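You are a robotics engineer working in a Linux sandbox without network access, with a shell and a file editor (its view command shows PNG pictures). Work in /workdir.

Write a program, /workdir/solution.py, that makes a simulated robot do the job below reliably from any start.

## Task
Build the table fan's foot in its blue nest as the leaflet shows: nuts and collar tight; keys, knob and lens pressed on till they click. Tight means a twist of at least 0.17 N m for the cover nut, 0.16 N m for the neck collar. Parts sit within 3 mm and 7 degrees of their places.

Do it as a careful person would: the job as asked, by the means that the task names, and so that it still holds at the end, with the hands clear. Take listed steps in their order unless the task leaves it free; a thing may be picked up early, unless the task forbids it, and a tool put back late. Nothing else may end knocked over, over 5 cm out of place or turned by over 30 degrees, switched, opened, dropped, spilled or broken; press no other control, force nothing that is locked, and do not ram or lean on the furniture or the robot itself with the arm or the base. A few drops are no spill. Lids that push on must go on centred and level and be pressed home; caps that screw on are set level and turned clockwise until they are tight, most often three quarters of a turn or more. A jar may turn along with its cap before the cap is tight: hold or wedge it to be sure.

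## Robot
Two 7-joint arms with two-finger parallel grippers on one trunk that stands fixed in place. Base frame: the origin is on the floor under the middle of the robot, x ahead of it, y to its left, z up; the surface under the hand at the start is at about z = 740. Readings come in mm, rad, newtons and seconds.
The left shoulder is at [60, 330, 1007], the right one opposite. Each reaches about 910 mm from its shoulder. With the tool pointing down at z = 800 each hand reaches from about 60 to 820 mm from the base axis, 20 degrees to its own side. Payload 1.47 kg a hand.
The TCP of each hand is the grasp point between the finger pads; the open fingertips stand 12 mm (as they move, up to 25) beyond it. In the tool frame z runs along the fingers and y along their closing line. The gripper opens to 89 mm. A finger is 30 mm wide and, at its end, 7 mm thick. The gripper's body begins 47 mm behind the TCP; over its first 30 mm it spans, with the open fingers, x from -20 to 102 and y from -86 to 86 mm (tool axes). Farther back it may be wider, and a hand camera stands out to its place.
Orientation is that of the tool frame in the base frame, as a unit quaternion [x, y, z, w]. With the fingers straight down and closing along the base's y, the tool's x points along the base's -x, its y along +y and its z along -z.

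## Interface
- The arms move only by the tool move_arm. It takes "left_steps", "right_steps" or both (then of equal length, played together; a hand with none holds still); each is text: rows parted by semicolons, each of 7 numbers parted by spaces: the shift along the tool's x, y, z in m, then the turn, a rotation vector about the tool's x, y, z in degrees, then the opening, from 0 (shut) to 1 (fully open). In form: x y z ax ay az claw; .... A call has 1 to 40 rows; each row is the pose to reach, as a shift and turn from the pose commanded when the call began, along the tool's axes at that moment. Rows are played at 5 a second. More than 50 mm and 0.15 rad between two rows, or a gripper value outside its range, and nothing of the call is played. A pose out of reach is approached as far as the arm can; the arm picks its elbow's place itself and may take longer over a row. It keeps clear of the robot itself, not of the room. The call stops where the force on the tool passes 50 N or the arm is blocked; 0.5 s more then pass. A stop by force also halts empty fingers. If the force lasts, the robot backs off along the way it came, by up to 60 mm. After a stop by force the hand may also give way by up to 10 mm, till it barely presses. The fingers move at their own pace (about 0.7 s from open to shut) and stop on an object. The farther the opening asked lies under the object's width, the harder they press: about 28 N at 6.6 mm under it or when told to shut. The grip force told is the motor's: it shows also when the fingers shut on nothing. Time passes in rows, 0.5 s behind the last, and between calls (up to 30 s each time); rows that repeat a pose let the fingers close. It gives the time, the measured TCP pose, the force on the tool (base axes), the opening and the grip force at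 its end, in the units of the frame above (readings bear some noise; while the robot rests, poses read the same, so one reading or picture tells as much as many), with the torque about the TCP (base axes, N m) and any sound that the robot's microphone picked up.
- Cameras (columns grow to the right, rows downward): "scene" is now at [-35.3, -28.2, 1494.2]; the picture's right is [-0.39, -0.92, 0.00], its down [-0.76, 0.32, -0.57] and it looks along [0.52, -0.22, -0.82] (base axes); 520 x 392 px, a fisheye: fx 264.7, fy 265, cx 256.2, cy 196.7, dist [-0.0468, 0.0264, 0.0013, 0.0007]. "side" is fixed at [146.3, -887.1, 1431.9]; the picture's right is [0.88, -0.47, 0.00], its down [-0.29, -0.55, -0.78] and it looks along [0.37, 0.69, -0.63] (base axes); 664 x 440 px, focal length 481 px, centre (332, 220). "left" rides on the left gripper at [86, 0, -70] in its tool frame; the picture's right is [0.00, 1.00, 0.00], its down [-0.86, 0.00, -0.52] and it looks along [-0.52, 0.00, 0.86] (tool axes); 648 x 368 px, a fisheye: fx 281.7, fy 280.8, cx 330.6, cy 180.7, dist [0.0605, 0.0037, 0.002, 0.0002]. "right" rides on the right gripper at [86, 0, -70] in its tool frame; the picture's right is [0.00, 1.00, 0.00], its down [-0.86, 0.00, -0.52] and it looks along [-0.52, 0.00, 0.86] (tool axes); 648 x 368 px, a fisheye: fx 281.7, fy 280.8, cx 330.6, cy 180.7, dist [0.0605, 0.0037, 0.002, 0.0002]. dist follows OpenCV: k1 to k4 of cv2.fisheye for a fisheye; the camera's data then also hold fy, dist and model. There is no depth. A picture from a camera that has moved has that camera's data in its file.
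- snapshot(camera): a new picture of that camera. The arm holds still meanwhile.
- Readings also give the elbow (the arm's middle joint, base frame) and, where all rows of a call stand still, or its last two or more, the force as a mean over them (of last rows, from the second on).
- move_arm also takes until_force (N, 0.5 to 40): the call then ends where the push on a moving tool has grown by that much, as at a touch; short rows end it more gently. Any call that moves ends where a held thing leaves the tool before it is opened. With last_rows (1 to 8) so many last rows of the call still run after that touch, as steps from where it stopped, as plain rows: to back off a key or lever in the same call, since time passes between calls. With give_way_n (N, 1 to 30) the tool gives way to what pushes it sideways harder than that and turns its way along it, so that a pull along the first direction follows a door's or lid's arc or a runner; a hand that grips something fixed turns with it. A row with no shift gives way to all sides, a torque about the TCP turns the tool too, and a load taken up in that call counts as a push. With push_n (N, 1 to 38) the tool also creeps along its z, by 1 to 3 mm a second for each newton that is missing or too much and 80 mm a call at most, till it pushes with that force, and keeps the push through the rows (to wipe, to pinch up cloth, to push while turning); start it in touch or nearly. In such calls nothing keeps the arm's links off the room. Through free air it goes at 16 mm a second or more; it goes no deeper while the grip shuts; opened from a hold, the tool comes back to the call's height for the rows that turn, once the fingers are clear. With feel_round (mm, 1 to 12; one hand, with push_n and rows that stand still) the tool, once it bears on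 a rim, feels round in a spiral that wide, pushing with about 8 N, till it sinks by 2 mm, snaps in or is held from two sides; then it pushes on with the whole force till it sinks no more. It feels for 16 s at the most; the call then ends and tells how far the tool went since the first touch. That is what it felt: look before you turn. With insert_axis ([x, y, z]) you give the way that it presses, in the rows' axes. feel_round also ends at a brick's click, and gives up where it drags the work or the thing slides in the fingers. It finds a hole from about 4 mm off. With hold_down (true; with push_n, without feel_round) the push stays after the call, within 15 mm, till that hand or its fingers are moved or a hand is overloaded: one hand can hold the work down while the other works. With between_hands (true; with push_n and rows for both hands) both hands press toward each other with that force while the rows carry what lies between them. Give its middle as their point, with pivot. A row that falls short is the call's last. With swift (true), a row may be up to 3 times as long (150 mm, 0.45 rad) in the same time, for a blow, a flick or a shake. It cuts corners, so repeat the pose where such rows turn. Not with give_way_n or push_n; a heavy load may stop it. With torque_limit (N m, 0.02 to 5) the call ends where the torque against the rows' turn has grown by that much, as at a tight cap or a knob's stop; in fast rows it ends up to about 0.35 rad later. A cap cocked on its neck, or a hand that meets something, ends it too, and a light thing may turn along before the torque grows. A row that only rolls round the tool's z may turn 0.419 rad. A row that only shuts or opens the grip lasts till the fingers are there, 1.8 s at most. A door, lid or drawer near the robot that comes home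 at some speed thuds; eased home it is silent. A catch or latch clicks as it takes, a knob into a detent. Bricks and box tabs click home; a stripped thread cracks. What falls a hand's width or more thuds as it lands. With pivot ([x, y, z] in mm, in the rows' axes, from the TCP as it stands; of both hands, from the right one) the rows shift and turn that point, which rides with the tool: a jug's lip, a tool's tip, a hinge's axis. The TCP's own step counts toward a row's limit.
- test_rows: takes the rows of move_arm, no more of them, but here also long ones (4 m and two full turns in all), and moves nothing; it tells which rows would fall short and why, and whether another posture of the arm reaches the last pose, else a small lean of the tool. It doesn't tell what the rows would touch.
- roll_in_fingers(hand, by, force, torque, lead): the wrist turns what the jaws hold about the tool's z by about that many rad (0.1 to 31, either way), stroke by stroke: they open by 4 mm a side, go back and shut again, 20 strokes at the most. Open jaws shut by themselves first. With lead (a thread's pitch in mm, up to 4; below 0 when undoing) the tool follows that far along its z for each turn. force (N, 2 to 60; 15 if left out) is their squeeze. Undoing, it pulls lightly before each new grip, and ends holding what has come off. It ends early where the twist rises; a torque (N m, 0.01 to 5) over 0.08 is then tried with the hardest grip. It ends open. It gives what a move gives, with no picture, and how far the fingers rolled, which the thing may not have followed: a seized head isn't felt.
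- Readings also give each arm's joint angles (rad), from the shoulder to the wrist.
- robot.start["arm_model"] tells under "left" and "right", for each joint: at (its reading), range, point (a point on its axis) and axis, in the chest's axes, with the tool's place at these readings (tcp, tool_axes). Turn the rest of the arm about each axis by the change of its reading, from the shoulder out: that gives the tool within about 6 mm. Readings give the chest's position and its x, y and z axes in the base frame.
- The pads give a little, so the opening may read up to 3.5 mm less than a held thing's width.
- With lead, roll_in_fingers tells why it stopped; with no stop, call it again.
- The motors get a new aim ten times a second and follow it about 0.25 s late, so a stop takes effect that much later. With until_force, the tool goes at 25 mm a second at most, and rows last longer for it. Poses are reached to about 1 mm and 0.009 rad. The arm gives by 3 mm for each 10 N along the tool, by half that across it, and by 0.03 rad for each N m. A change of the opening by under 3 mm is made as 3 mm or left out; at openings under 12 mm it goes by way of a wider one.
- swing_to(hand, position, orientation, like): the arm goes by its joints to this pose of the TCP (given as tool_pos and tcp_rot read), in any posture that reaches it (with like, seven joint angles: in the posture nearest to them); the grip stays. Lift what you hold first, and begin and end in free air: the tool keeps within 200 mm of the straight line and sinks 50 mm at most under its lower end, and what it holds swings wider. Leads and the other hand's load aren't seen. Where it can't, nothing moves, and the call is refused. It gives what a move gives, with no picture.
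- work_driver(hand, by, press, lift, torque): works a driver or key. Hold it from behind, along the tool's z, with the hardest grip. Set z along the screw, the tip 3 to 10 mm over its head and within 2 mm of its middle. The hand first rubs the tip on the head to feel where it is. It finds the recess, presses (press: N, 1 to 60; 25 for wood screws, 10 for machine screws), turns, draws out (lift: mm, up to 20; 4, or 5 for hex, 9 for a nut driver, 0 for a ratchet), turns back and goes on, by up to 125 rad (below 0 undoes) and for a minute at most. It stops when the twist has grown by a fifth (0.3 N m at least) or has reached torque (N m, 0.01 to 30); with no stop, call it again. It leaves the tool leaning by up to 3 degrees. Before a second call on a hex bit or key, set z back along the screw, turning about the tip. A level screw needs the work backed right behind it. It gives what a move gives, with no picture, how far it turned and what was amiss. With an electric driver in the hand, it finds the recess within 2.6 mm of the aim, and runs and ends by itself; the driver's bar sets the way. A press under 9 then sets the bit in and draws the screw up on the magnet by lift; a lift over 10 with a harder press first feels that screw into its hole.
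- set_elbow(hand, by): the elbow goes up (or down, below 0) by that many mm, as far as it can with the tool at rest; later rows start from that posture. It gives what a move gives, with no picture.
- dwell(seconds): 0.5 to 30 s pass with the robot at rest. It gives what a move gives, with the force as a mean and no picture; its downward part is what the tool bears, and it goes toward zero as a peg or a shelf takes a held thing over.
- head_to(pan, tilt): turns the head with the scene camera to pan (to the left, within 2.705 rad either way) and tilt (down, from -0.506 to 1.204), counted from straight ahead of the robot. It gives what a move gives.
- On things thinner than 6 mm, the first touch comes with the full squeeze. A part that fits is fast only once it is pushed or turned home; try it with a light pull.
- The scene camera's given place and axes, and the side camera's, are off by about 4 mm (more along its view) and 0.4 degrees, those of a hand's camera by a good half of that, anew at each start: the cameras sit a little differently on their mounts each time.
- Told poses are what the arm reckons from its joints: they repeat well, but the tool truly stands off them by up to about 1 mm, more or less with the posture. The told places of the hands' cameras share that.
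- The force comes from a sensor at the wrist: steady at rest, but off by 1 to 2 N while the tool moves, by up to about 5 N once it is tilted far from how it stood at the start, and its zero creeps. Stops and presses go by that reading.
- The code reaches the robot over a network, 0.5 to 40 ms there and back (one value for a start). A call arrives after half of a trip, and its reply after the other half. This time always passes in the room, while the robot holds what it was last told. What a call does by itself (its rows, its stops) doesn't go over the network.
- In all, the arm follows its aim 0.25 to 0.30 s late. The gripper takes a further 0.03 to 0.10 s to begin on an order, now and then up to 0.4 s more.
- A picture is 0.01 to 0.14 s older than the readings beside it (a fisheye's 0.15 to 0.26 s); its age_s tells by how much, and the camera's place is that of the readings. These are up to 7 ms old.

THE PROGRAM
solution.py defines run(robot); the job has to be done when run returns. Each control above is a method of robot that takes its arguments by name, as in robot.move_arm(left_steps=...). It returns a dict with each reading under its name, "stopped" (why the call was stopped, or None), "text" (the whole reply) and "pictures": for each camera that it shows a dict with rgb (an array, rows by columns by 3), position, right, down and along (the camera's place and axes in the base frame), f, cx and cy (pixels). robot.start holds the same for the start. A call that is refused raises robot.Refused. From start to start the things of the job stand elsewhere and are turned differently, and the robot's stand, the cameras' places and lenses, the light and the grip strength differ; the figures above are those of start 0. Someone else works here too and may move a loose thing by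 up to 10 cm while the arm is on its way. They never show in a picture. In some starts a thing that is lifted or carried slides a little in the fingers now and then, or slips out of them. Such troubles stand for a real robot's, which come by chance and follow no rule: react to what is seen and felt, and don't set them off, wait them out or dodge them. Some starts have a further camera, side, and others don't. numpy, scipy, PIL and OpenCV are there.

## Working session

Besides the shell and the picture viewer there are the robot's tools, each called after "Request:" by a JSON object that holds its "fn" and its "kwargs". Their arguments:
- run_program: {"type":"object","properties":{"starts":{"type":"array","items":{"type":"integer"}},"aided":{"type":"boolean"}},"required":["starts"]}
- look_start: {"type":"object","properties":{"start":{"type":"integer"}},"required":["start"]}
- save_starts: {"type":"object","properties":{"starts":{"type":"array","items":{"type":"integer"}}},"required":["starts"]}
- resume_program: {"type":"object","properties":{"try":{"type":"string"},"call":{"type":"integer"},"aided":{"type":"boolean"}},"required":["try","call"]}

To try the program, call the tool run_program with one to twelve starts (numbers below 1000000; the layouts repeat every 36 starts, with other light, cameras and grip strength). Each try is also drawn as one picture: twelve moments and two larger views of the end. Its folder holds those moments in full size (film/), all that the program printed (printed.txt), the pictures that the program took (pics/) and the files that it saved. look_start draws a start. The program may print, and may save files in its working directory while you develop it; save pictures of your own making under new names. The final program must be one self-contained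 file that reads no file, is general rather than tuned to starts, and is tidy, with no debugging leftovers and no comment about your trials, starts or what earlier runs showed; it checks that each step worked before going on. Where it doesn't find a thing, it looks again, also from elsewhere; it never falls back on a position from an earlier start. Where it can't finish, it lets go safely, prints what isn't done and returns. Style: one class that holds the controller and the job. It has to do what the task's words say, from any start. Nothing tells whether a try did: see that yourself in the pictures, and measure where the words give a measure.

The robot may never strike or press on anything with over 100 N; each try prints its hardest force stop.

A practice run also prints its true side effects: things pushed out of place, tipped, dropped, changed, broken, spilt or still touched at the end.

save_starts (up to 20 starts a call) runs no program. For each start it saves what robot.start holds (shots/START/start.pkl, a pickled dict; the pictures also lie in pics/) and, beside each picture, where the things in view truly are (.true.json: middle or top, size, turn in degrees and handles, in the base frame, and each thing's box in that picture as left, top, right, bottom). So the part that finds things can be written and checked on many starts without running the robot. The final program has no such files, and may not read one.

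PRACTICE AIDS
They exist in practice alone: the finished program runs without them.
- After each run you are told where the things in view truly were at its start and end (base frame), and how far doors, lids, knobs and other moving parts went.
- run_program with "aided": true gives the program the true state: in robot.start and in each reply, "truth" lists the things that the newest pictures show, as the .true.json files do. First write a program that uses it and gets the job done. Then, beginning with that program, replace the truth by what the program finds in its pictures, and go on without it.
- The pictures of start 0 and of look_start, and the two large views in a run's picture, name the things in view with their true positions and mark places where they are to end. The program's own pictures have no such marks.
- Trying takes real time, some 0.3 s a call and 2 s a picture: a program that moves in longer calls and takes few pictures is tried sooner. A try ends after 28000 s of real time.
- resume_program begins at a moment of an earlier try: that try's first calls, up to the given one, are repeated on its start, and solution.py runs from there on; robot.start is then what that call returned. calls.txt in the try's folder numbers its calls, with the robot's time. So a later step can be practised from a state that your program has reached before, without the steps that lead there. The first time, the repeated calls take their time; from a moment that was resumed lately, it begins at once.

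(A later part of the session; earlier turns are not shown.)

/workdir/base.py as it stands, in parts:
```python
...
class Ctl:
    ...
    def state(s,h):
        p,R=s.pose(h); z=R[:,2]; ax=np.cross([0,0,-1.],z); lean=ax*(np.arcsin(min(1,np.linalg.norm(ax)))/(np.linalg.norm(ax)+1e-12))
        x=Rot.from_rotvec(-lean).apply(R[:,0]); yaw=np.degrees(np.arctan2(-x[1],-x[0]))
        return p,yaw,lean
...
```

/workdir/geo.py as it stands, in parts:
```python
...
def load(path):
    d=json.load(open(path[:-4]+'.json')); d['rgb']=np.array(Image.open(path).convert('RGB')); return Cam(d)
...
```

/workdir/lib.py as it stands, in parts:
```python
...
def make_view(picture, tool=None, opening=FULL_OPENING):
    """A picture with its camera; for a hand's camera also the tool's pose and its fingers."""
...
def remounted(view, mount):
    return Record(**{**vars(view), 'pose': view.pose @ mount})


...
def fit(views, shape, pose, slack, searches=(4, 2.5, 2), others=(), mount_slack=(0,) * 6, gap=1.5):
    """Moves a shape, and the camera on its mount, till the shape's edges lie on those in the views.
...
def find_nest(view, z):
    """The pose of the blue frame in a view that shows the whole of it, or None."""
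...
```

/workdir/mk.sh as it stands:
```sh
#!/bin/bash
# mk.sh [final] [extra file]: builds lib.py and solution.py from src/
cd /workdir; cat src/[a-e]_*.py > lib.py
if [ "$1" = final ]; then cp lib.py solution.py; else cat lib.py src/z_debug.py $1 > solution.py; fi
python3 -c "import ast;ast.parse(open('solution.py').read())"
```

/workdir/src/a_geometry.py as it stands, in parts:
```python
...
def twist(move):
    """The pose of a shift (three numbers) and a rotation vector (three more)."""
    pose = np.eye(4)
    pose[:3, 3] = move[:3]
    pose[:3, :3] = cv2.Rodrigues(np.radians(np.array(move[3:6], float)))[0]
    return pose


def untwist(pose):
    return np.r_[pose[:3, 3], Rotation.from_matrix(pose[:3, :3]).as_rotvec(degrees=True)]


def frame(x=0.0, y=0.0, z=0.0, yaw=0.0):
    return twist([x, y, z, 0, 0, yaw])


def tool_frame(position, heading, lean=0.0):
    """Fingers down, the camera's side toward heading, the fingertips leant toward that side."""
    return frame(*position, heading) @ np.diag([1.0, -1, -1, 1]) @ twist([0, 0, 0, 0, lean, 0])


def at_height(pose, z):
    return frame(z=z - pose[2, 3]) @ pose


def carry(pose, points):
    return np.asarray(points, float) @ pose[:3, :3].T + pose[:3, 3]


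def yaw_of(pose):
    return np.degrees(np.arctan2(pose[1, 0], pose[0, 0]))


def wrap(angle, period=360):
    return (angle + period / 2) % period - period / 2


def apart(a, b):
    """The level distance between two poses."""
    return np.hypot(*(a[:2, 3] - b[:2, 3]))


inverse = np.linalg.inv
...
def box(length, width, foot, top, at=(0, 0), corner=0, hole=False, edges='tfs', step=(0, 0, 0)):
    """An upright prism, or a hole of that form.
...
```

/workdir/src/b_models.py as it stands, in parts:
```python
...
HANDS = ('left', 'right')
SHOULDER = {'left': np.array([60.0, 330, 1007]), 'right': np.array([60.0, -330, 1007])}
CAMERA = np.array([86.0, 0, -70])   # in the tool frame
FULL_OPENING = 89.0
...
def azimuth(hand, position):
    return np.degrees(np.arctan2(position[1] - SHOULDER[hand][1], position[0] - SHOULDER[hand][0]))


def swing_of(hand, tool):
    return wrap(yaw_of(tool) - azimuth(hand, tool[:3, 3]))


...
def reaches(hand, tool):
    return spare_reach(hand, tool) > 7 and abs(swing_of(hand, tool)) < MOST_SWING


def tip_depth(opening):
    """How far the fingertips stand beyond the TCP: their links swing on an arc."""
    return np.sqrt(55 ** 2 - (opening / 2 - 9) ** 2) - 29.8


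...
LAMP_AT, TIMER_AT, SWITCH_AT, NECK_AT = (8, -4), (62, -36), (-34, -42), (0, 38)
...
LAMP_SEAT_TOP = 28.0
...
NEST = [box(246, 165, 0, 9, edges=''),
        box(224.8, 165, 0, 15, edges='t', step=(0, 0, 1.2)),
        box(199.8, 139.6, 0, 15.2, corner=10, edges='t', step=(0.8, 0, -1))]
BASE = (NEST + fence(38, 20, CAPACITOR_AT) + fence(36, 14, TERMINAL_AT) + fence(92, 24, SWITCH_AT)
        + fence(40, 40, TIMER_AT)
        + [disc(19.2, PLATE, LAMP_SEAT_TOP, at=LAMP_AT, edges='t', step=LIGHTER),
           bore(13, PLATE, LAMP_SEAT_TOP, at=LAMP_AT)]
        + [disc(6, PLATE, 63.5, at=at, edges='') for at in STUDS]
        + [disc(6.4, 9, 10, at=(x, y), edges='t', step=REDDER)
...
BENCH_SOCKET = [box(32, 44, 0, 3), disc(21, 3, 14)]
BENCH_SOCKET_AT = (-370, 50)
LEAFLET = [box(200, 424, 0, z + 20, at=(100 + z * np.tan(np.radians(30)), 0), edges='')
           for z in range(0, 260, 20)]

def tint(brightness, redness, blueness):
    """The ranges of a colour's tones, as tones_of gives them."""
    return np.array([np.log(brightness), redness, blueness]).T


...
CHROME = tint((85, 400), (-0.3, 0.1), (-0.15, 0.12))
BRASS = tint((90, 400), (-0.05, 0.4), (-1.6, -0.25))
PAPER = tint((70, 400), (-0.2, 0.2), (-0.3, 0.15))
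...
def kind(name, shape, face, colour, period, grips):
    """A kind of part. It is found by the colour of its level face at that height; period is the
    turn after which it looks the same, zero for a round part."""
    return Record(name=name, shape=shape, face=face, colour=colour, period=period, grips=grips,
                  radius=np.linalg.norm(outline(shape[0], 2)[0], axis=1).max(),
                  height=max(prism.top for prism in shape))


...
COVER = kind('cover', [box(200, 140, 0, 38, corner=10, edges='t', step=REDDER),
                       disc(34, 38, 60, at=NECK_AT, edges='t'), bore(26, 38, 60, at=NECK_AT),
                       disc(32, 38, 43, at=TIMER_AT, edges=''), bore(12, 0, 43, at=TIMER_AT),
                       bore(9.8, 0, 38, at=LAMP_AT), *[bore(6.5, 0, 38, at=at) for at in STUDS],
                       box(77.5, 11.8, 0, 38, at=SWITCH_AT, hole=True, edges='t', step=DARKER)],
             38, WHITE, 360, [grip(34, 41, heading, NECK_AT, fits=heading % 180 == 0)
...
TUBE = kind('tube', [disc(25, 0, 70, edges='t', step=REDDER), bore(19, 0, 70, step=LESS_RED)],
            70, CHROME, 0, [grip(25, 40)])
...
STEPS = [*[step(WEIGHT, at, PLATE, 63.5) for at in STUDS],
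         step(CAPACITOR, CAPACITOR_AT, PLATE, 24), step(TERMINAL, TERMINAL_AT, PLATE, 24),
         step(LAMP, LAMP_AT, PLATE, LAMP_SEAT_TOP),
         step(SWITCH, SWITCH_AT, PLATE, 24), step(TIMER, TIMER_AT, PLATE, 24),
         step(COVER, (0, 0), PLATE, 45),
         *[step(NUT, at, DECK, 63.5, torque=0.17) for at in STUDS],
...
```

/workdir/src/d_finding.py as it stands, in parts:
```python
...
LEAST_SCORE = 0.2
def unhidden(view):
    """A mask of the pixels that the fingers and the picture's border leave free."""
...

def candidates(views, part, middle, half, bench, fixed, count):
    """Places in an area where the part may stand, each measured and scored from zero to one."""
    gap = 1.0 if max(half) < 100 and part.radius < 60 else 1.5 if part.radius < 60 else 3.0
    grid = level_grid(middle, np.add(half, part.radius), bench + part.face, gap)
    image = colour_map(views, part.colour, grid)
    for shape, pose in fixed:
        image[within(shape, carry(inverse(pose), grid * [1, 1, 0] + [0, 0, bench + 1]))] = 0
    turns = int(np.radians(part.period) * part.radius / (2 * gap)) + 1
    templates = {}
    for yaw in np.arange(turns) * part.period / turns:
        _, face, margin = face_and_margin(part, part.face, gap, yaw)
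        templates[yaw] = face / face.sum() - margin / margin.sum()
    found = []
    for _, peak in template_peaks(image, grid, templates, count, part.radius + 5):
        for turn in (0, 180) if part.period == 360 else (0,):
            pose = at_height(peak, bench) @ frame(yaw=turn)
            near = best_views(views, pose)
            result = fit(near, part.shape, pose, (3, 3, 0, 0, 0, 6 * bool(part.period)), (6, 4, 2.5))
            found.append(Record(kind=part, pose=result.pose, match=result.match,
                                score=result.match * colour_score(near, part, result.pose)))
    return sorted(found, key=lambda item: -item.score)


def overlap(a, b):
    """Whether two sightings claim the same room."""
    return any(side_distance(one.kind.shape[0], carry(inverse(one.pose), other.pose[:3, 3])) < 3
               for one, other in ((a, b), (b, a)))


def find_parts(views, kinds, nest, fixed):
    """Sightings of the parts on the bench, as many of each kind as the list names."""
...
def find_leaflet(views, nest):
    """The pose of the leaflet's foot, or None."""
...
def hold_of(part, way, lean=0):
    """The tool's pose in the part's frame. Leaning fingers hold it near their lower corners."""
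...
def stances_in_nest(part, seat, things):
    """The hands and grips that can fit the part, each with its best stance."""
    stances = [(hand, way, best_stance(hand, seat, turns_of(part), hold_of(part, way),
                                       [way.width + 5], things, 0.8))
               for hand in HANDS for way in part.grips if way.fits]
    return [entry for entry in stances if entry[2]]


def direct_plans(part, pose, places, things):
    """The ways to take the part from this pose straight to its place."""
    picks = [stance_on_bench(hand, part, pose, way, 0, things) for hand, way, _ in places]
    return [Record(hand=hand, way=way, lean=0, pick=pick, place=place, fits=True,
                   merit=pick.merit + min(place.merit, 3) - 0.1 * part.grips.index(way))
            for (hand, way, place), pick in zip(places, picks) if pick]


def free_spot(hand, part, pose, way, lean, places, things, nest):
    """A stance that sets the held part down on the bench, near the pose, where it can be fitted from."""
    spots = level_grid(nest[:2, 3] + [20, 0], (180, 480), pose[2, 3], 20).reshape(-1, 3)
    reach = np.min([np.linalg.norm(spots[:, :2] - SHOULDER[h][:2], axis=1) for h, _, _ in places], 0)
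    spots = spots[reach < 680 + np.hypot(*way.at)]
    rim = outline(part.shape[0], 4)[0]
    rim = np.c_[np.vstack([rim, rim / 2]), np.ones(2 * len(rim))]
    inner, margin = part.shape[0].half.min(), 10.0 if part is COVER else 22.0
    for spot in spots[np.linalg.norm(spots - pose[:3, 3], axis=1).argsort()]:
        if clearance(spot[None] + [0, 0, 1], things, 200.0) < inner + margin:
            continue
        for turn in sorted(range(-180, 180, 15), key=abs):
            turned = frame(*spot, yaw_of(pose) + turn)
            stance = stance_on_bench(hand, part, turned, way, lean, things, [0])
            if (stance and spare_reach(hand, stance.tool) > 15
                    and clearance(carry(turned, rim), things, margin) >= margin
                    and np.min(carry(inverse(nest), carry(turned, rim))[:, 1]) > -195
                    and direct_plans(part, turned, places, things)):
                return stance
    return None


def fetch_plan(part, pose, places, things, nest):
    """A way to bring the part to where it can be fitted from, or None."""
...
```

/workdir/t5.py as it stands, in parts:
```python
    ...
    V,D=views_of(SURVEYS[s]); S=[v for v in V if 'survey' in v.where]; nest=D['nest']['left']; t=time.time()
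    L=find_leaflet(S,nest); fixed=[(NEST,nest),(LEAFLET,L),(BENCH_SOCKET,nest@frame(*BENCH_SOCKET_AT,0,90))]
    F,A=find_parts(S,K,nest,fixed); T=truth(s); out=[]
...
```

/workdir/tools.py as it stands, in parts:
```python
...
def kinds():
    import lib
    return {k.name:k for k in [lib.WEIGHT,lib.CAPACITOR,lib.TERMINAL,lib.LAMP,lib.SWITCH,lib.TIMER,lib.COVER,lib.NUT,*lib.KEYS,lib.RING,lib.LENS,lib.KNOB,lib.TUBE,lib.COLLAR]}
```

View /workdir/tmp/a.png

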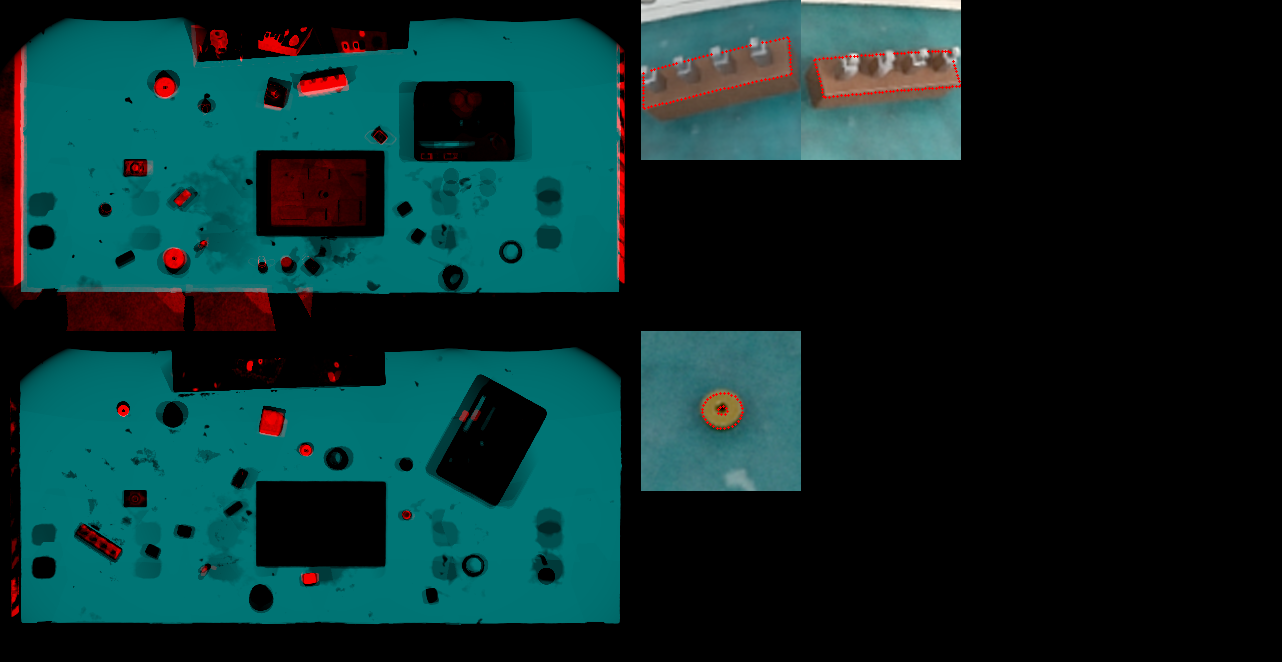

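```bash
cd /workdir && python3 - <<'EOF'
p='src/b_models.py'; s=open(p).read()
s=s.replace("BRASS = tint((90, 400), (-0.05, 0.4), (-1.6, -0.25))","BRASS = tint((90, 400), (-0.05, 0.4), (-1.6, -0.12))")
s=s.replace("BENCH_SOCKET_AT = (-370, 50)\n","BENCH_SOCKET_AT = (-370, 50)\nOFF_BENCH = [box(2000, 400, 0, 2, at=(0, -398)), *[box(400, 2000, 0, 2, at=(x, 0)) for x in (-780, 780)]]\n")
open(p,'w').write(s)
p='src/d_finding.py'; s=open(p).read()
s=s.replace("""            result = fit(near, part.shape, pose, (3, 3, 0, 0, 0, 6 * bool(part.period)), (6, 4, 2.5))
""","""            result = max((fit(near, part.shape, pose, level_slack(part, 4), searches)
                          for searches in ((5, 3, 2.5), (12, 9, 6, 4, 2.5))), key=lambda r: r.match)
""")
s=s.replace("def candidates(",'''def level_slack(part, shift, rise=0.0):
    return shift, shift, rise, 0, 0, 2 * shift * bool(part.period)


def candidates(''')
s=s.replace("                    and np.min(carry(inverse(nest), carry(turned, rim))[:, 1]) > -195\n","")
open(p,'w').write(s)
EOF
sed -i 's/fixed=\[(NEST,nest),/fixed=[(NEST,nest),(OFF_BENCH,nest),/' t5.py
cat > src/e_job.py <<'EOF'


# --------------------------------------------------------------------------------------- the job

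class Trouble(Exception):
    """Something went wrong that another attempt may mend."""


class FanFootBuilder:
    """Controls the two arms and does the job."""

    def __init__(self, robot):
        self.robot = robot
        self.state = robot.start
        self.opening = {hand: FULL_OPENING for hand in HANDS}
        self.mount = {hand: np.eye(4) for hand in HANDS}
        self.nests = {}         # the nest's pose as each arm reckons it
        self.leaflet = None
        self.loose = []         # sightings of the parts on the bench
        self.built = []         # the fitted parts, with their poses in the nest
        self.hand = None        # the hand at work; the other one is parked
        self.load = None        # what it holds

    # ---- moving

    @property
    def tool(self):
        pose = np.eye(4)
        pose[:3, :3] = Rotation.from_quat(self.state[f'{self.hand}_tcp_rot']).as_matrix()
        pose[:3, 3] = self.state[f'{self.hand}_tool_pos']
        return pose

    @property
    def width(self):
        return self.state[f'{self.hand}_grip_width']

    @property
    def nest(self):
        return self.nests[self.hand]

    def play(self, moves, **options):
        """Plays rows of shifts and turns in the tool's axes; tells why they were stopped."""
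        claw = np.clip(self.opening[self.hand] / FULL_OPENING, 0, 1)
        rows = [[*np.divide(move[:3], 1000), *move[3:], claw] for move in moves]
        text = ';'.join(' '.join(f'{number:.5f}' for number in row) for row in rows)
        self.state = self.robot.move_arm(**{f'{self.hand}_steps': text}, **options)
        if self.load and self.width < self.load.way.width - 5:
            name, self.load = self.load.kind.name, None
            raise Trouble(f'the {name} slipped out')
        return self.state['stopped']

    def stay(self, rows, **options):
        return self.play([np.zeros(6)] * rows, **options)

    def move(self, goal, pace=40.0, rest=0, **options):
        """Goes straight to a pose, turning the way round that the wrist allows."""
        while True:
            start = self.tool
            a, b = (azimuth(self.hand, p[:3, 3]) + swing_of(self.hand, p) for p in (start, goal))
            level = frame(yaw=-a) @ start
            tilt = untwist(inverse(level) @ frame(yaw=-b) @ goal)[3:]
            shift = goal[:3, 3] - start[:3, 3]
            count = int(max(np.linalg.norm(shift) / pace, (abs(b - a) + np.linalg.norm(tilt)) / 8)) + 1
            moves = []
            for share in np.arange(1, count + 1) / count:
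                pose = frame(yaw=a + share * (b - a)) @ level @ twist([0, 0, 0, *share * tilt])
                pose[:3, 3] = start[:3, 3] + share * shift
                moves.append(untwist(inverse(start) @ pose))
            if count + rest <= 40:
                return self.play(moves + moves[-1:] * rest, **options)
            if self.play(moves[:min(40, count // 2)], **options):
                return self.state['stopped']

    def settle(self, goal, point=(0, 0, 0), within=0.25):
        """Trims the pose till that point of the tool stands over its place in the goal."""
        for _ in range(4):
            off = untwist(inverse(goal) @ self.tool)
            if (np.linalg.norm((carry(self.tool, point) - carry(goal, point))[:2]) < within
                    and abs(off[2]) < 0.7 and np.linalg.norm(off[3:]) < 0.35):
                return
            self.move(goal, rest=2)

    def safe_height(self, tool):
        """The tool's height at which the fingers and their load pass over everything."""
        tallest = max([TUBE.height] + [item.pose[2, 3] + item.kind.height for item in self.built])
        under = tool[2, 3] - (tool @ self.load.pose)[2, 3] if self.load else 26
        return self.nest[2, 3] + tallest + 20 + under

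    def rise(self):
        tool = self.tool
        if tool[2, 3] < self.safe_height(tool) - 3:
            self.move(frame(z=6) @ tool, pace=3)
            self.move(at_height(self.tool, self.safe_height(tool)), pace=25)

    def travel(self, goal, rest=0):
        """Goes over everything to the pose, or to above it, turning only away from the leaflet."""
        self.rise()
        goal = at_height(goal, max(goal[2, 3], self.safe_height(goal)))
        for end in (self.tool, goal):
            excess = carry(inverse(self.leaflet), end[:3, 3])[0] + 115
            if excess > 3 and end[2, 3] < self.leaflet[2, 3] + 300:
                self.go(frame(*-excess * self.leaflet[:2, 0]) @ end)
        self.go(goal, rest=rest)

    def go(self, goal, **options):
        """A move through free air."""
        if self.move(goal, **options):
            raise Trouble(f'the arm was stopped: {self.state["stopped"]}')

    def park(self):
        """Takes the hand aside and sets the elbow straight up."""
        position = [380, 1.6 * SHOULDER[self.hand][1], 1020]
        outward = azimuth(self.hand, position)
        goal = tool_frame(position, outward)
        if self.leaflet is not None:
            self.travel(goal)
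        self.state = self.robot.swing_to(
            hand=self.hand, position=position, like=[-abs(np.radians(outward)), 0, 0, 2, 0, 1, 0],
            orientation=Rotation.from_matrix(goal[:3, :3]).as_quat().tolist())

    def use(self, hand):
        """Sets this hand to work."""
        if self.hand and (hand != self.hand or abs(self.state[f'{hand}_joint angles'][2]) > 0.7):
            self.park()
        self.hand = hand

    # ---- looking

    def picture(self):
        picture = self.robot.snapshot(camera=self.hand)['pictures'][self.hand]
        view = remounted(make_view(picture, self.tool, self.width), self.mount[self.hand])
        view.mask = unhidden(view)
        return view

    def picture_from(self, eye, heading, lean=0.0):
        tool = tool_frame((0, 0, 0), heading, lean)
        tool[:3, 3] = eye - carry(tool, CAMERA)
        self.go(tool, rest=3)
        return self.picture()

    def calibrate(self, nest):
        """Finds the nest as this arm reckons it, and how the camera sits on its mount."""
        outward = azimuth(self.hand, nest[:3, 3])
        views = []
        for swing, out, back in ((-100, -10, 70), (0, -70, 70), (0, 40, 70), (100, -10, 70), (140, -70, 50)):
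            eye = carry(frame(*nest[:3, 3], outward) @ frame(out, 0, 200, swing), [back, 0, 0])
            views.append(self.picture_from(eye, outward + swing))
        mount = dict(mount_slack=(2, 2, 2, 0.3, 0.3, 0.3), gap=3)
        first = fit(views, NEST, nest, (10, 10, 2, 0, 0, 5), (16, 12, 8, 5), **mount)
        seat = carry(first.pose, [*LAMP_AT, LAMP_SEAT_TOP + tip_depth(0)])
        touch = tool_frame(seat, outward + 90)
        self.opening[self.hand] = 0
        self.go(frame(z=70) @ touch)
        self.go(frame(z=7) @ touch, rest=1)
        self.move(frame(z=-8) @ touch, pace=1, until_force=3)
        nest = frame(z=self.tool[2, 3] - seat[2]) @ first.pose
        self.go(frame(z=70) @ touch)
        views = [remounted(view, first.mount) for view in views]
        second = fit(views, BASE, nest, (10, 10, 0, 0, 0, 5), (6, 4, 3, 2), **mount)
        self.mount[self.hand], self.nests[self.hand] = first.mount @ second.mount, second.pose
        self.note('calibrated', untwist(second.pose), second.match, untwist(self.mount[self.hand]))

    def sweep(self):
        """Pictures of this hand's half of the bench."""
        side = np.sign(SHOULDER[self.hand][1])
        self.opening[self.hand] = FULL_OPENING
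        stations = ((-30, 10), (50, 22), (80, 36))
        return [self.picture_from(self.nest[:3, 3] + [ahead, side * aside, 310], 0, lean)
                for aside, row in ((140, stations), (390, stations[::-1])) for ahead, lean in row]

    def fixed_things(self):
        return [(NEST, self.nest), (OFF_BENCH, self.nest), (LEAFLET, self.leaflet),
                (BENCH_SOCKET, self.nest @ frame(*BENCH_SOCKET_AT, yaw=90))]

    def nest_things(self, nest):
        return [(BASE, nest)] + [(item.kind.shape, nest @ item.pose) for item in self.built]

    def bench_things(self, but=None):
        return (self.fixed_things() + self.nest_things(self.nest)
                + [(item.kind.shape, item.pose) for item in self.loose if item is not but])

    def take_stock(self, views):
        wanted = [step.kind for step in STEPS[len(self.built):]]
        self.loose = find_parts(views, wanted, self.nest, self.fixed_things())[0]

    def survey(self):
        """Looks over the whole bench anew."""
        views = []
        for hand in sorted(HANDS, key=lambda hand: hand != self.hand):
            self.use(hand)
            self.travel(at_height(self.tool, self.nest[2, 3] + 200))
            views += self.sweep()
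        self.take_stock(views)

    def pose_of(self, part):
        return next((item.pose for item in self.built if item.kind is part), None)

    def locate_nest(self, views, others=()):
        """The nest's pose in these views, which takes out the arm's error in this posture."""
        cover = self.pose_of(COVER)
        shape, offset = (BASE, np.eye(4)) if cover is None else (COVER.shape, cover)
        others = [*others, *self.nest_things(self.nest)]
        result = fit(views, shape, self.nest @ offset, (1.5, 1.5, 1, 0.15, 0.15, 0.5), (6, 4, 2.5),
                     [thing for thing in others if thing[0] is not shape], gap=2.5)
        self.note('  nest', result.move, result.match, result.points)
        return result.pose @ inverse(offset)

    def spot_again(self, item, view):
        """Finds a part anew from close by; it may have been moved."""
        for half, count in ((12, 1), (130, 4)):
            for seen in candidates([view], item.kind, item.pose[:2, 3], (half, half), self.nest[2, 3],
                                   self.fixed_things(), count):
                self.note('  seen', untwist(inverse(item.pose) @ seen.pose), seen.match, seen.score)
                if seen.score > LEAST_SCORE and not any(
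                        overlap(seen, other) for other in self.loose if other is not item):
                    item.pose = seen.pose
                    return
        self.loose.remove(item)
        raise Trouble(f'the {item.kind.name} is not where it was')

    # ---- taking and setting down

    def plan(self, step):
        """Chooses the part, hand and grip for a step, or a way to fetch the part nearer first."""
        items = [item for item in self.loose if item.kind is step.kind]
        if not items:
            self.survey()
            items = [item for item in self.loose if item.kind is step.kind]
        places = stances_in_nest(step.kind, self.nest @ self.seat_of(step), self.nest_things(self.nest))
        plans = [(item, plan) for item in items
                 for plan in direct_plans(step.kind, item.pose, places, self.bench_things(item))]
        if not plans:
            plans = [(item, plan) for item in items for plan in
                     [fetch_plan(step.kind, item.pose, places, self.bench_things(item), self.nest)] if plan]
        if not plans:
            self.loose = [item for item in self.loose if item.kind is not step.kind]
            raise Trouble(f'no {step.kind.name} was found within reach')
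        return max(plans, key=lambda entry: entry[1].merit + 0.5 * (entry[1].hand == self.hand))

    def take(self, item, plan):
        """Grips the part and measures how it sits in the hand. False if it stood elsewhere."""
        part, hold = item.kind, hold_of(item.kind, plan.way, plan.lean)
        self.use(plan.hand)
        self.opening[self.hand] = plan.pick.opening
        self.rise()
        looks = [plan.pick.tool @ frame(back) for back in (-50, -25, 0)]
        looks = [at_height(look, self.safe_height(look)) for look in looks]
        self.travel(next((look for look in looks if reaches(self.hand, look)), looks[-1]), rest=3)
        views = [self.picture()]
        before = item.pose
        self.spot_again(item, views[0])
        turn = wrap(yaw_of(item.pose) - yaw_of(before), part.period) if part.period else 0
        if apart(item.pose, before) > 4 or abs(turn) > 6:
            return False
        pose = frame(*item.pose[:3, 3], yaw_of(plan.pick.pose) + turn)
        above = part.height - plan.way.tips + 10
        self.go(at_height(pose @ hold, self.tool[2, 3]))
        self.go(frame(z=above) @ pose @ hold, pace=25)
        if self.move(pose @ hold, pace=3, rest=3, until_force=4):
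            raise Trouble(f'the fingers met something on the way to the {part.name}')
        views.append(self.picture())
        last = fit(views[1:], part.shape, pose, level_slack(part, 2), (6, 4, 2.5))
        both = fit(views, part.shape, pose, level_slack(part, 1.5, 1), (5, 3, 2.5))
        self.note('  astride', last.move, last.match, both.move, both.match)
        if last.match < 0.25 or np.hypot(*last.move[:2]) > 3:
            raise Trouble(f'the {part.name} is not between the fingers')
        pose = both.pose
        self.settle(pose @ hold, within=0.6)
        self.opening[self.hand] = 0
        self.stay(5)
        if not -4.5 < self.width - plan.way.width < 2:
            self.release(plan.pick.opening)
            raise Trouble(f'the {part.name} was not gripped well')
        self.loose.remove(item)
        view = self.picture()
        square = self.tool @ inverse(hold) @ frame(yaw=0)
        centred = frame(*pose[:3, 3], yaw_of(square) if part.period else yaw_of(pose))
        gripped = fit([view], part.shape, centred, level_slack(part, 1), (4, 2.5))
        self.load = Record(kind=part, way=plan.way, hold=hold, pose=inverse(self.tool) @ gripped.pose)
        self.note('  gripped', self.width, gripped.move, gripped.match, untwist(hold @ self.load.pose))
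        return True

    def release(self, opening):
        self.load = None
        self.opening[self.hand] = opening
        self.stay(3)

    def goal_for(self, pose):
        """The tool's pose that brings the load to this one, with the lean at which it was taken."""
        goal = frame(yaw=yaw_of(pose @ inverse(self.load.pose)) - yaw_of(self.load.hold)) @ self.load.hold
        goal[:3, 3] += pose[:3, 3] - (goal @ self.load.pose)[:3, 3]
        return goal

    def set_down(self, stance):
        """Sets the load on the bench and lets go."""
        part, goal = self.load.kind, self.goal_for(stance.pose)
        self.travel(goal)
        self.go(frame(z=20) @ goal, pace=20)
        self.move(frame(z=-2) @ goal, pace=1.2, until_force=3)
        pose = self.tool @ self.load.pose
        self.note('  set down', untwist(pose))
        self.release(stance.opening)
        self.loose.append(Record(kind=part, pose=frame(*pose[:2, 3], self.nest[2, 3], yaw_of(pose))))
        self.rise()

    # ---- fitting

    def seat_of(self, step):
        """The step's place in the nest, following the part that carries it."""
        if step.on is None:
            return step.seat
        planned = next(other.seat for other in STEPS if other.kind is step.on)
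        return self.pose_of(step.on) @ inverse(planned) @ step.seat

    def insert(self, step, stance):
        """Brings the load over its place and lowers it there."""
        part = step.kind
        seat = self.seat_of(step)
        seat = seat @ frame(yaw=wrap(yaw_of(stance.pose) - yaw_of(self.nest @ seat)))
        over = frame(z=step.entry - step.seat[2, 3] + 7)
        goal = self.goal_for(self.nest @ seat)
        self.travel(goal)
        self.go(over @ goal, pace=20, rest=3)
        view = self.picture()
        now = fit([view], part.shape, self.tool @ self.load.pose, (1.5, 1.5, 0, 0, 0, 2 * bool(part.period)), (5, 3, 2.5))
        self.note('  in hand', self.width, now.move, now.match)
        nest = self.locate_nest([view], [(part.shape, self.tool @ self.load.pose)])
        goal = self.goal_for(nest @ seat)
        self.settle(over @ goal, self.load.pose[:3, 3])
        self.move(frame(z=-4) @ goal, pace=1.5, until_force=6)
        self.note('  lowered', untwist(inverse(nest @ seat) @ self.tool @ self.load.pose), self.state[f'{self.hand}_contact_force'])
        if self.tool[2, 3] - goal[2, 3] > 1.5:
            self.stay(2, push_n=10, feel_round=3)
            self.note('  felt', untwist(inverse(nest @ seat) @ self.tool @ self.load.pose), self.state[f'{self.hand}_contact_force'])
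        if step.clicks:
            self.move(frame(z=-14) @ self.tool, pace=1, until_force=28)
            self.note('  pressed', untwist(inverse(nest @ seat) @ self.tool @ self.load.pose), self.state[f'{self.hand}_contact_force'])
            self.picture()
        if step.torque:
            held, self.load = self.load, None
            for _ in range(3):
                self.state = self.robot.roll_in_fingers(hand=self.hand, by=25, force=20, torque=0.22, lead=1.0)
                self.note('  rolled', untwist(inverse(nest @ seat) @ self.tool @ held.pose), self.state['text'])
                if 'tight' in self.state['text'] or 'twist' in self.state['text']:
                    break
        self.release(stance.opening)
        return seat

    def inspect(self, step, seat):
        """Measures the part in its place."""
        part = step.kind
        self.rise()
        self.opening[self.hand] = FULL_OPENING
        self.go(self.tool, rest=3)
        views = [self.picture()]
        self.go(self.tool @ frame(-70), rest=3)
        views.append(self.picture())
        nest = self.locate_nest(views, [(part.shape, self.nest @ seat)])
        result = fit(views, part.shape, nest @ seat, level_slack(part, 1.5, 2), (6, 4, 2.5), self.nest_things(nest))
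        self.note('  inspected', result.move, result.match, result.points)
        pose = inverse(nest) @ result.pose
        turn = wrap(yaw_of(pose) - yaw_of(step.seat), part.period) if part.period else 0
        self.built.append(Record(kind=part, pose=frame(*pose[:2, 3], step.seat[2, 3], turn)))

    def carry_out(self, step):
        for _ in range(8):
            try:
                item, plan = self.plan(step)
                self.note(step.kind.name, plan.hand, vars(plan.way), plan.lean, plan.fits, untwist(item.pose), plan.merit)
                if not self.take(item, plan):
                    continue
                if not plan.fits:
                    self.set_down(plan.place)
                    continue
                self.inspect(step, self.insert(step, plan.place))
                return True
            except Trouble as trouble:
                print(trouble)
                self.rise()
        return False

    def note(self, *words):
        pass

    def prepare(self):
        for hand in HANDS:
            self.hand = hand
            self.park()
        self.robot.head_to(pan=0, tilt=0.95)
        self.robot.dwell(seconds=0.5)
        nest = find_nest(make_view(self.robot.snapshot(camera='scene')['pictures']['scene']), 740)
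        views = []
        self.hand = None
        for hand in HANDS[::-1]:
            self.use(hand)
            self.calibrate(nest)
            views += self.sweep()
        self.leaflet = find_leaflet(views, self.nest)
        self.take_stock(views)

    def build(self):
        if not self.nests:
            self.prepare()
        for step in STEPS[len(self.built):]:
            if not self.carry_out(step):
                print('not done:', step.kind.name)
                break
        self.use(None) if False else self.park()


def run(robot):
    FanFootBuilder(robot).build()
EOF
cat > src/z_debug.py <<'EOF'


import pickle as _pickle, time as _time, sys as _sys
np.set_printoptions(suppress=True, linewidth=250, precision=2)
_log = []
_saves = {}
def _fmt(w):
    if isinstance(w, (float, np.floating)): return f'{w:.2f}'
    if isinstance(w, (np.ndarray, list)): return '[' + ' '.join(f'{x:.1f}' if abs(x) > 30 else f'{x:.2f}' for x in np.ravel(w)) + ']'
    return str(w)
def _extra(text):
    return [l for l in text.split('\n') if not l.startswith(('time_s', 'left_', 'right_', 'chest', 'head pan', 'left joints', 'right joints')) and 'as much as was asked' not in l and l.strip()]
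_out = open('notes.txt', 'w')
def _note(self, *words):
    words = [' / '.join(_extra(w)) if isinstance(w, str) and '\n' in w else w for w in words]
    _out.write(f'{self.state["time_s"]:6.1f} #{self.robot.n} ' + ' '.join(map(_fmt, words)) + '\n'); _out.flush()
FanFootBuilder.note = _note
_picture, _carry_out = FanFootBuilder.picture, FanFootBuilder.carry_out
def _pic(self):
    v = _picture(self)
    f = _sys._getframe(1); names = []
    while f and len(names) < 4:
        names.append(f.f_code.co_name); f = f.f_back
    _log.append(dict({k: x for k, x in vars(v).items() if k not in ('colour', 'tones', 'mask')}, hand=self.hand, where=names, time=self.state['time_s'], step=len(self.built), call=self.robot.n,
                     held=self.load and self.load.pose, nest=self.nests.get(self.hand), built=[(i.kind.name, i.pose) for i in self.built], loose=[(i.kind.name, i.pose) for i in self.loose]))
    return v
def _co(self, step):
    _saves[self.robot.n] = dict(opening=dict(self.opening), mount=self.mount, nests=dict(self.nests), leaflet=self.leaflet, hand=self.hand,
                                loose=[(i.kind.name, i.pose) for i in self.loose], built=[(i.kind.name, i.pose) for i in self.built])
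    return _carry_out(self, step)
FanFootBuilder.picture, FanFootBuilder.carry_out = _pic, _co
class _Spy:
    def __init__(self, robot): self.r, self.n, self.b = robot, 0, None
    def __getattr__(self, name):
        a = getattr(self.r, name)
        if not callable(a) or name == 'Refused': return a
        def call(*x, **k):
            self.n += 1
            out = a(*x, **k)
            if name not in ('snapshot', 'roll_in_fingers'):
                for l in _extra(out['text']): _out.write(f'{out["time_s"]:6.1f} #{self.n}     >> {l[:400]}\n')
            return out
        return call
RESUME = None
LAST = 99
def run(robot):
    spy = _Spy(robot); b = FanFootBuilder(spy); t = _time.time()
    del STEPS[LAST:]
    if RESUME:
        spy.n, d = RESUME[0], _pickle.loads(RESUME[1]); K = {s.kind.name: s.kind for s in _ALL}
        for k, v in d.items(): setattr(b, k, [Record(kind=K[n], pose=np.array(p)) for n, p in v] if k in ('loose', 'built') else v)
    try:
        b.build()
    finally:
        _pickle.dump(dict(log=_log, nest=b.nests, mount=b.mount, saves=_saves), open('log.pkl', 'wb')); _out.close(); print('built', len(b.built), 'real', round(_time.time() - t), 'cpu', round(_time.process_time()))
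_ALL = list(STEPS)
EOF
./mk.sh; sed -i 's/self.loose.remove(item)/self.loose = [other for other in self.loose if other is not item]/' src/e_job.py; ./mk.sh
cat > t9.py <<'EOF'
# offline planning on the detected layouts
from tools import *; from lib import *
import sys,time
K=kinds()
for s in map(int,sys.argv[1:]):
    D=pickle.load(open(f'tmp/found{s}.pkl','rb'))
    b=FanFootBuilder(Record(start={})); b.nests={h:D['nest'] for h in HANDS}; b.leaflet=D['leaflet']; b.hand='left'
    b.loose=[Record(kind=K[n],pose=p) for n,p in D['parts']]; out=[]; t0=time.time(); worst=0
    b.survey=lambda:None
    for st in STEPS:
        for k in range(3):
            t=time.time()
            try: item,p=b.plan(st)
            except Trouble as e: out.append('FAIL '+str(e)); break
            worst=max(worst,time.time()-t); b.hand=p.hand
            if p.fits:
                b.loose=[i for i in b.loose if i is not item]; out.append(f'{st.kind.name[:4]}:{p.hand[0]}{p.pick.merit:.0f}/{p.place.merit:.0f}'); break
            out.append(f'<{p.hand[0]}{p.lean},w{p.way.width},m{p.pick.merit:.0f},d{apart(item.pose,p.place.pose):.0f}>'); item.pose=p.place.pose
        b.built.append(Record(kind=st.kind,pose=st.seat))
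    print(s,D['nest'][:2,3].round(),f't{time.time()-t0:.0f}/{worst:.1f}',' '.join(out),flush=True)
EOF
(python3 t5.py 12 1 | cut -c1-100;python3 t9.py 1 2 3 7 8 12 ) & python3 t9.py 35 4 5 6 9 10 11 14; wait
```

```text
12 19 t 15.4 leaf [276.  36.   4.] | blue  0.76/0.17/0.00, capac 0.55/0.16/0.23, colla 0.74/0.24/0.2
1 19 t 14.2 leaf [270.  84.   2.] | blue  0.68/0.12/0.00, capac 0.62/0.27/0.21, colla 0.44/0.22/0.13
1 [585.   0.] t6/1.7 weig:l8/8 <l26,w46,m8,d73> weig:l8/8 capa:l8/3 term:l8/2 lamp:l8/3 swit:l8/3 <l14,w40,m8,d100> time:l8/3 cove:r8/8 <r14,w23,m8,d153> nut:r7/3 <l14,w23,m8,d86> nut:l8/3 red :l8/6 whit:l8/3 yell:r8/4 blue:l8/4 trim:r8/3 lens:r8/3 knob:r8/3 tube:r8/8 <l14,w45,m8,d169> coll:r8/8
2 [485.  -0.] t3/0.7 weig:l8/8 weig:l8/8 capa:l8/3 term:l8/2 lamp:l8/3 swit:l8/3 time:l8/3 cove:r7/6 nut:r8/3 nut:l8/3 red :r8/6 whit:l7/4 yell:r6/4 blue:r8/4 trim:r8/3 lens:r8/3 knob:r7/3 tube:r8/8 coll:r8/8
3 [485. -50.] t3/0.6 weig:l8/8 weig:l8/8 capa:l8/3 term:l8/2 lamp:l8/3 swit:l8/3 time:l8/3 cove:r8/8 nut:r8/3 nut:l8/3 red :l8/6 whit:l8/4 yell:r8/4 blue:r8/4 trim:r8/3 lens:r8/3 knob:r8/3 tube:r8/8 coll:r8/8
7 [585. -99.] t4/0.8 weig:l8/8 weig:r8/8 <l0,w38,m8,d151> capa:r8/3 <r26,w36,m8,d101> term:l8/2 lamp:l8/3 swit:l8/3 time:l8/3 cove:r7/7 nut:r8/3 <l0,w23,m8,d84> nut:r8/3 red :r8/6 whit:r8/2 yell:r3/3 blue:r8/3 trim:r8/3 lens:r8/3 knob:r8/3 tube:r8/8 coll:r8/8
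8 [534.  99.] t3/0.7 weig:l8/8 weig:l8/8 capa:l8/3 term:l8/2 lamp:l8/3 swit:l7/3 time:l8/3 cove:r7/6 nut:l8/3 nut:l8/3 red :l3/6 whit:l8/3 yell:r8/4 blue:r8/4 trim:r4/3 lens:r8/3 knob:l8/3 tube:l8/8 coll:r8/8
12 [536.  50.] t3/0.7 weig:l8/8 weig:l8/8 capa:l8/3 term:l8/2 lamp:l8/3 <l26,w24,m8,d73> swit:l2/3 time:l7/3 cove:r7/6 nut:l8/3 nut:l8/3 red :r8/6 whit:r8/4 yell:l8/3 blue:r8/4 trim:r8/3 lens:r8/3 knob:r8/3 tube:r8/8 coll:r8/8Traceback (most recent call last):
  File "/workdir/t9.py", line 13, in <module>
    try: item,p=b.plan(st)
                ~~~~~~^^^^
  File "/workdir/lib.py", line 979, in plan
    [fetch_plan(step.kind, item.pose, places, self.bench_things(item), self.nest)] if plan]
     ~~~~~~~~~~^^^^^^^^^^^^^^^^^^^^^^^^^^^^^^^^^^^^^^^^^^^^^^^^^^^^^^^^^^^^^^^^^^
  File "/workdir/lib.py", line 742, in fetch_plan
    plan.place = free_spot(plan.hand, part, plan.pick.pose, plan.way, plan.lean, places, things, nest)
                 ~~~~~~~~~^^^^^^^^^^^^^^^^^^^^^^^^^^^^^^^^^^^^^^^^^^^^^^^^^^^^^^^^^^^^^^^^^^^^^^^^^^^^
  File "/workdir/lib.py", line 716, in free_spot
    reach = np.min([np.linalg.norm(spots[:, :2] - SHOULDER[h][:2], axis=1) for h, _, _ in places], 0)
    return _wrapreduction(a, np.minimum, 'min', axis, None, out,
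                          keepdims=keepdims, initial=initial, where=where)
    return ufunc.reduce(obj, axis, dtype, out, **passkwargs)
           ~~~~~~~~~~~~^^^^^^^^^^^^^^^^^^^^^^^^^^^^^^^^^^^^^
ValueError: zero-size array to reduction operation minimum which has no identity
```

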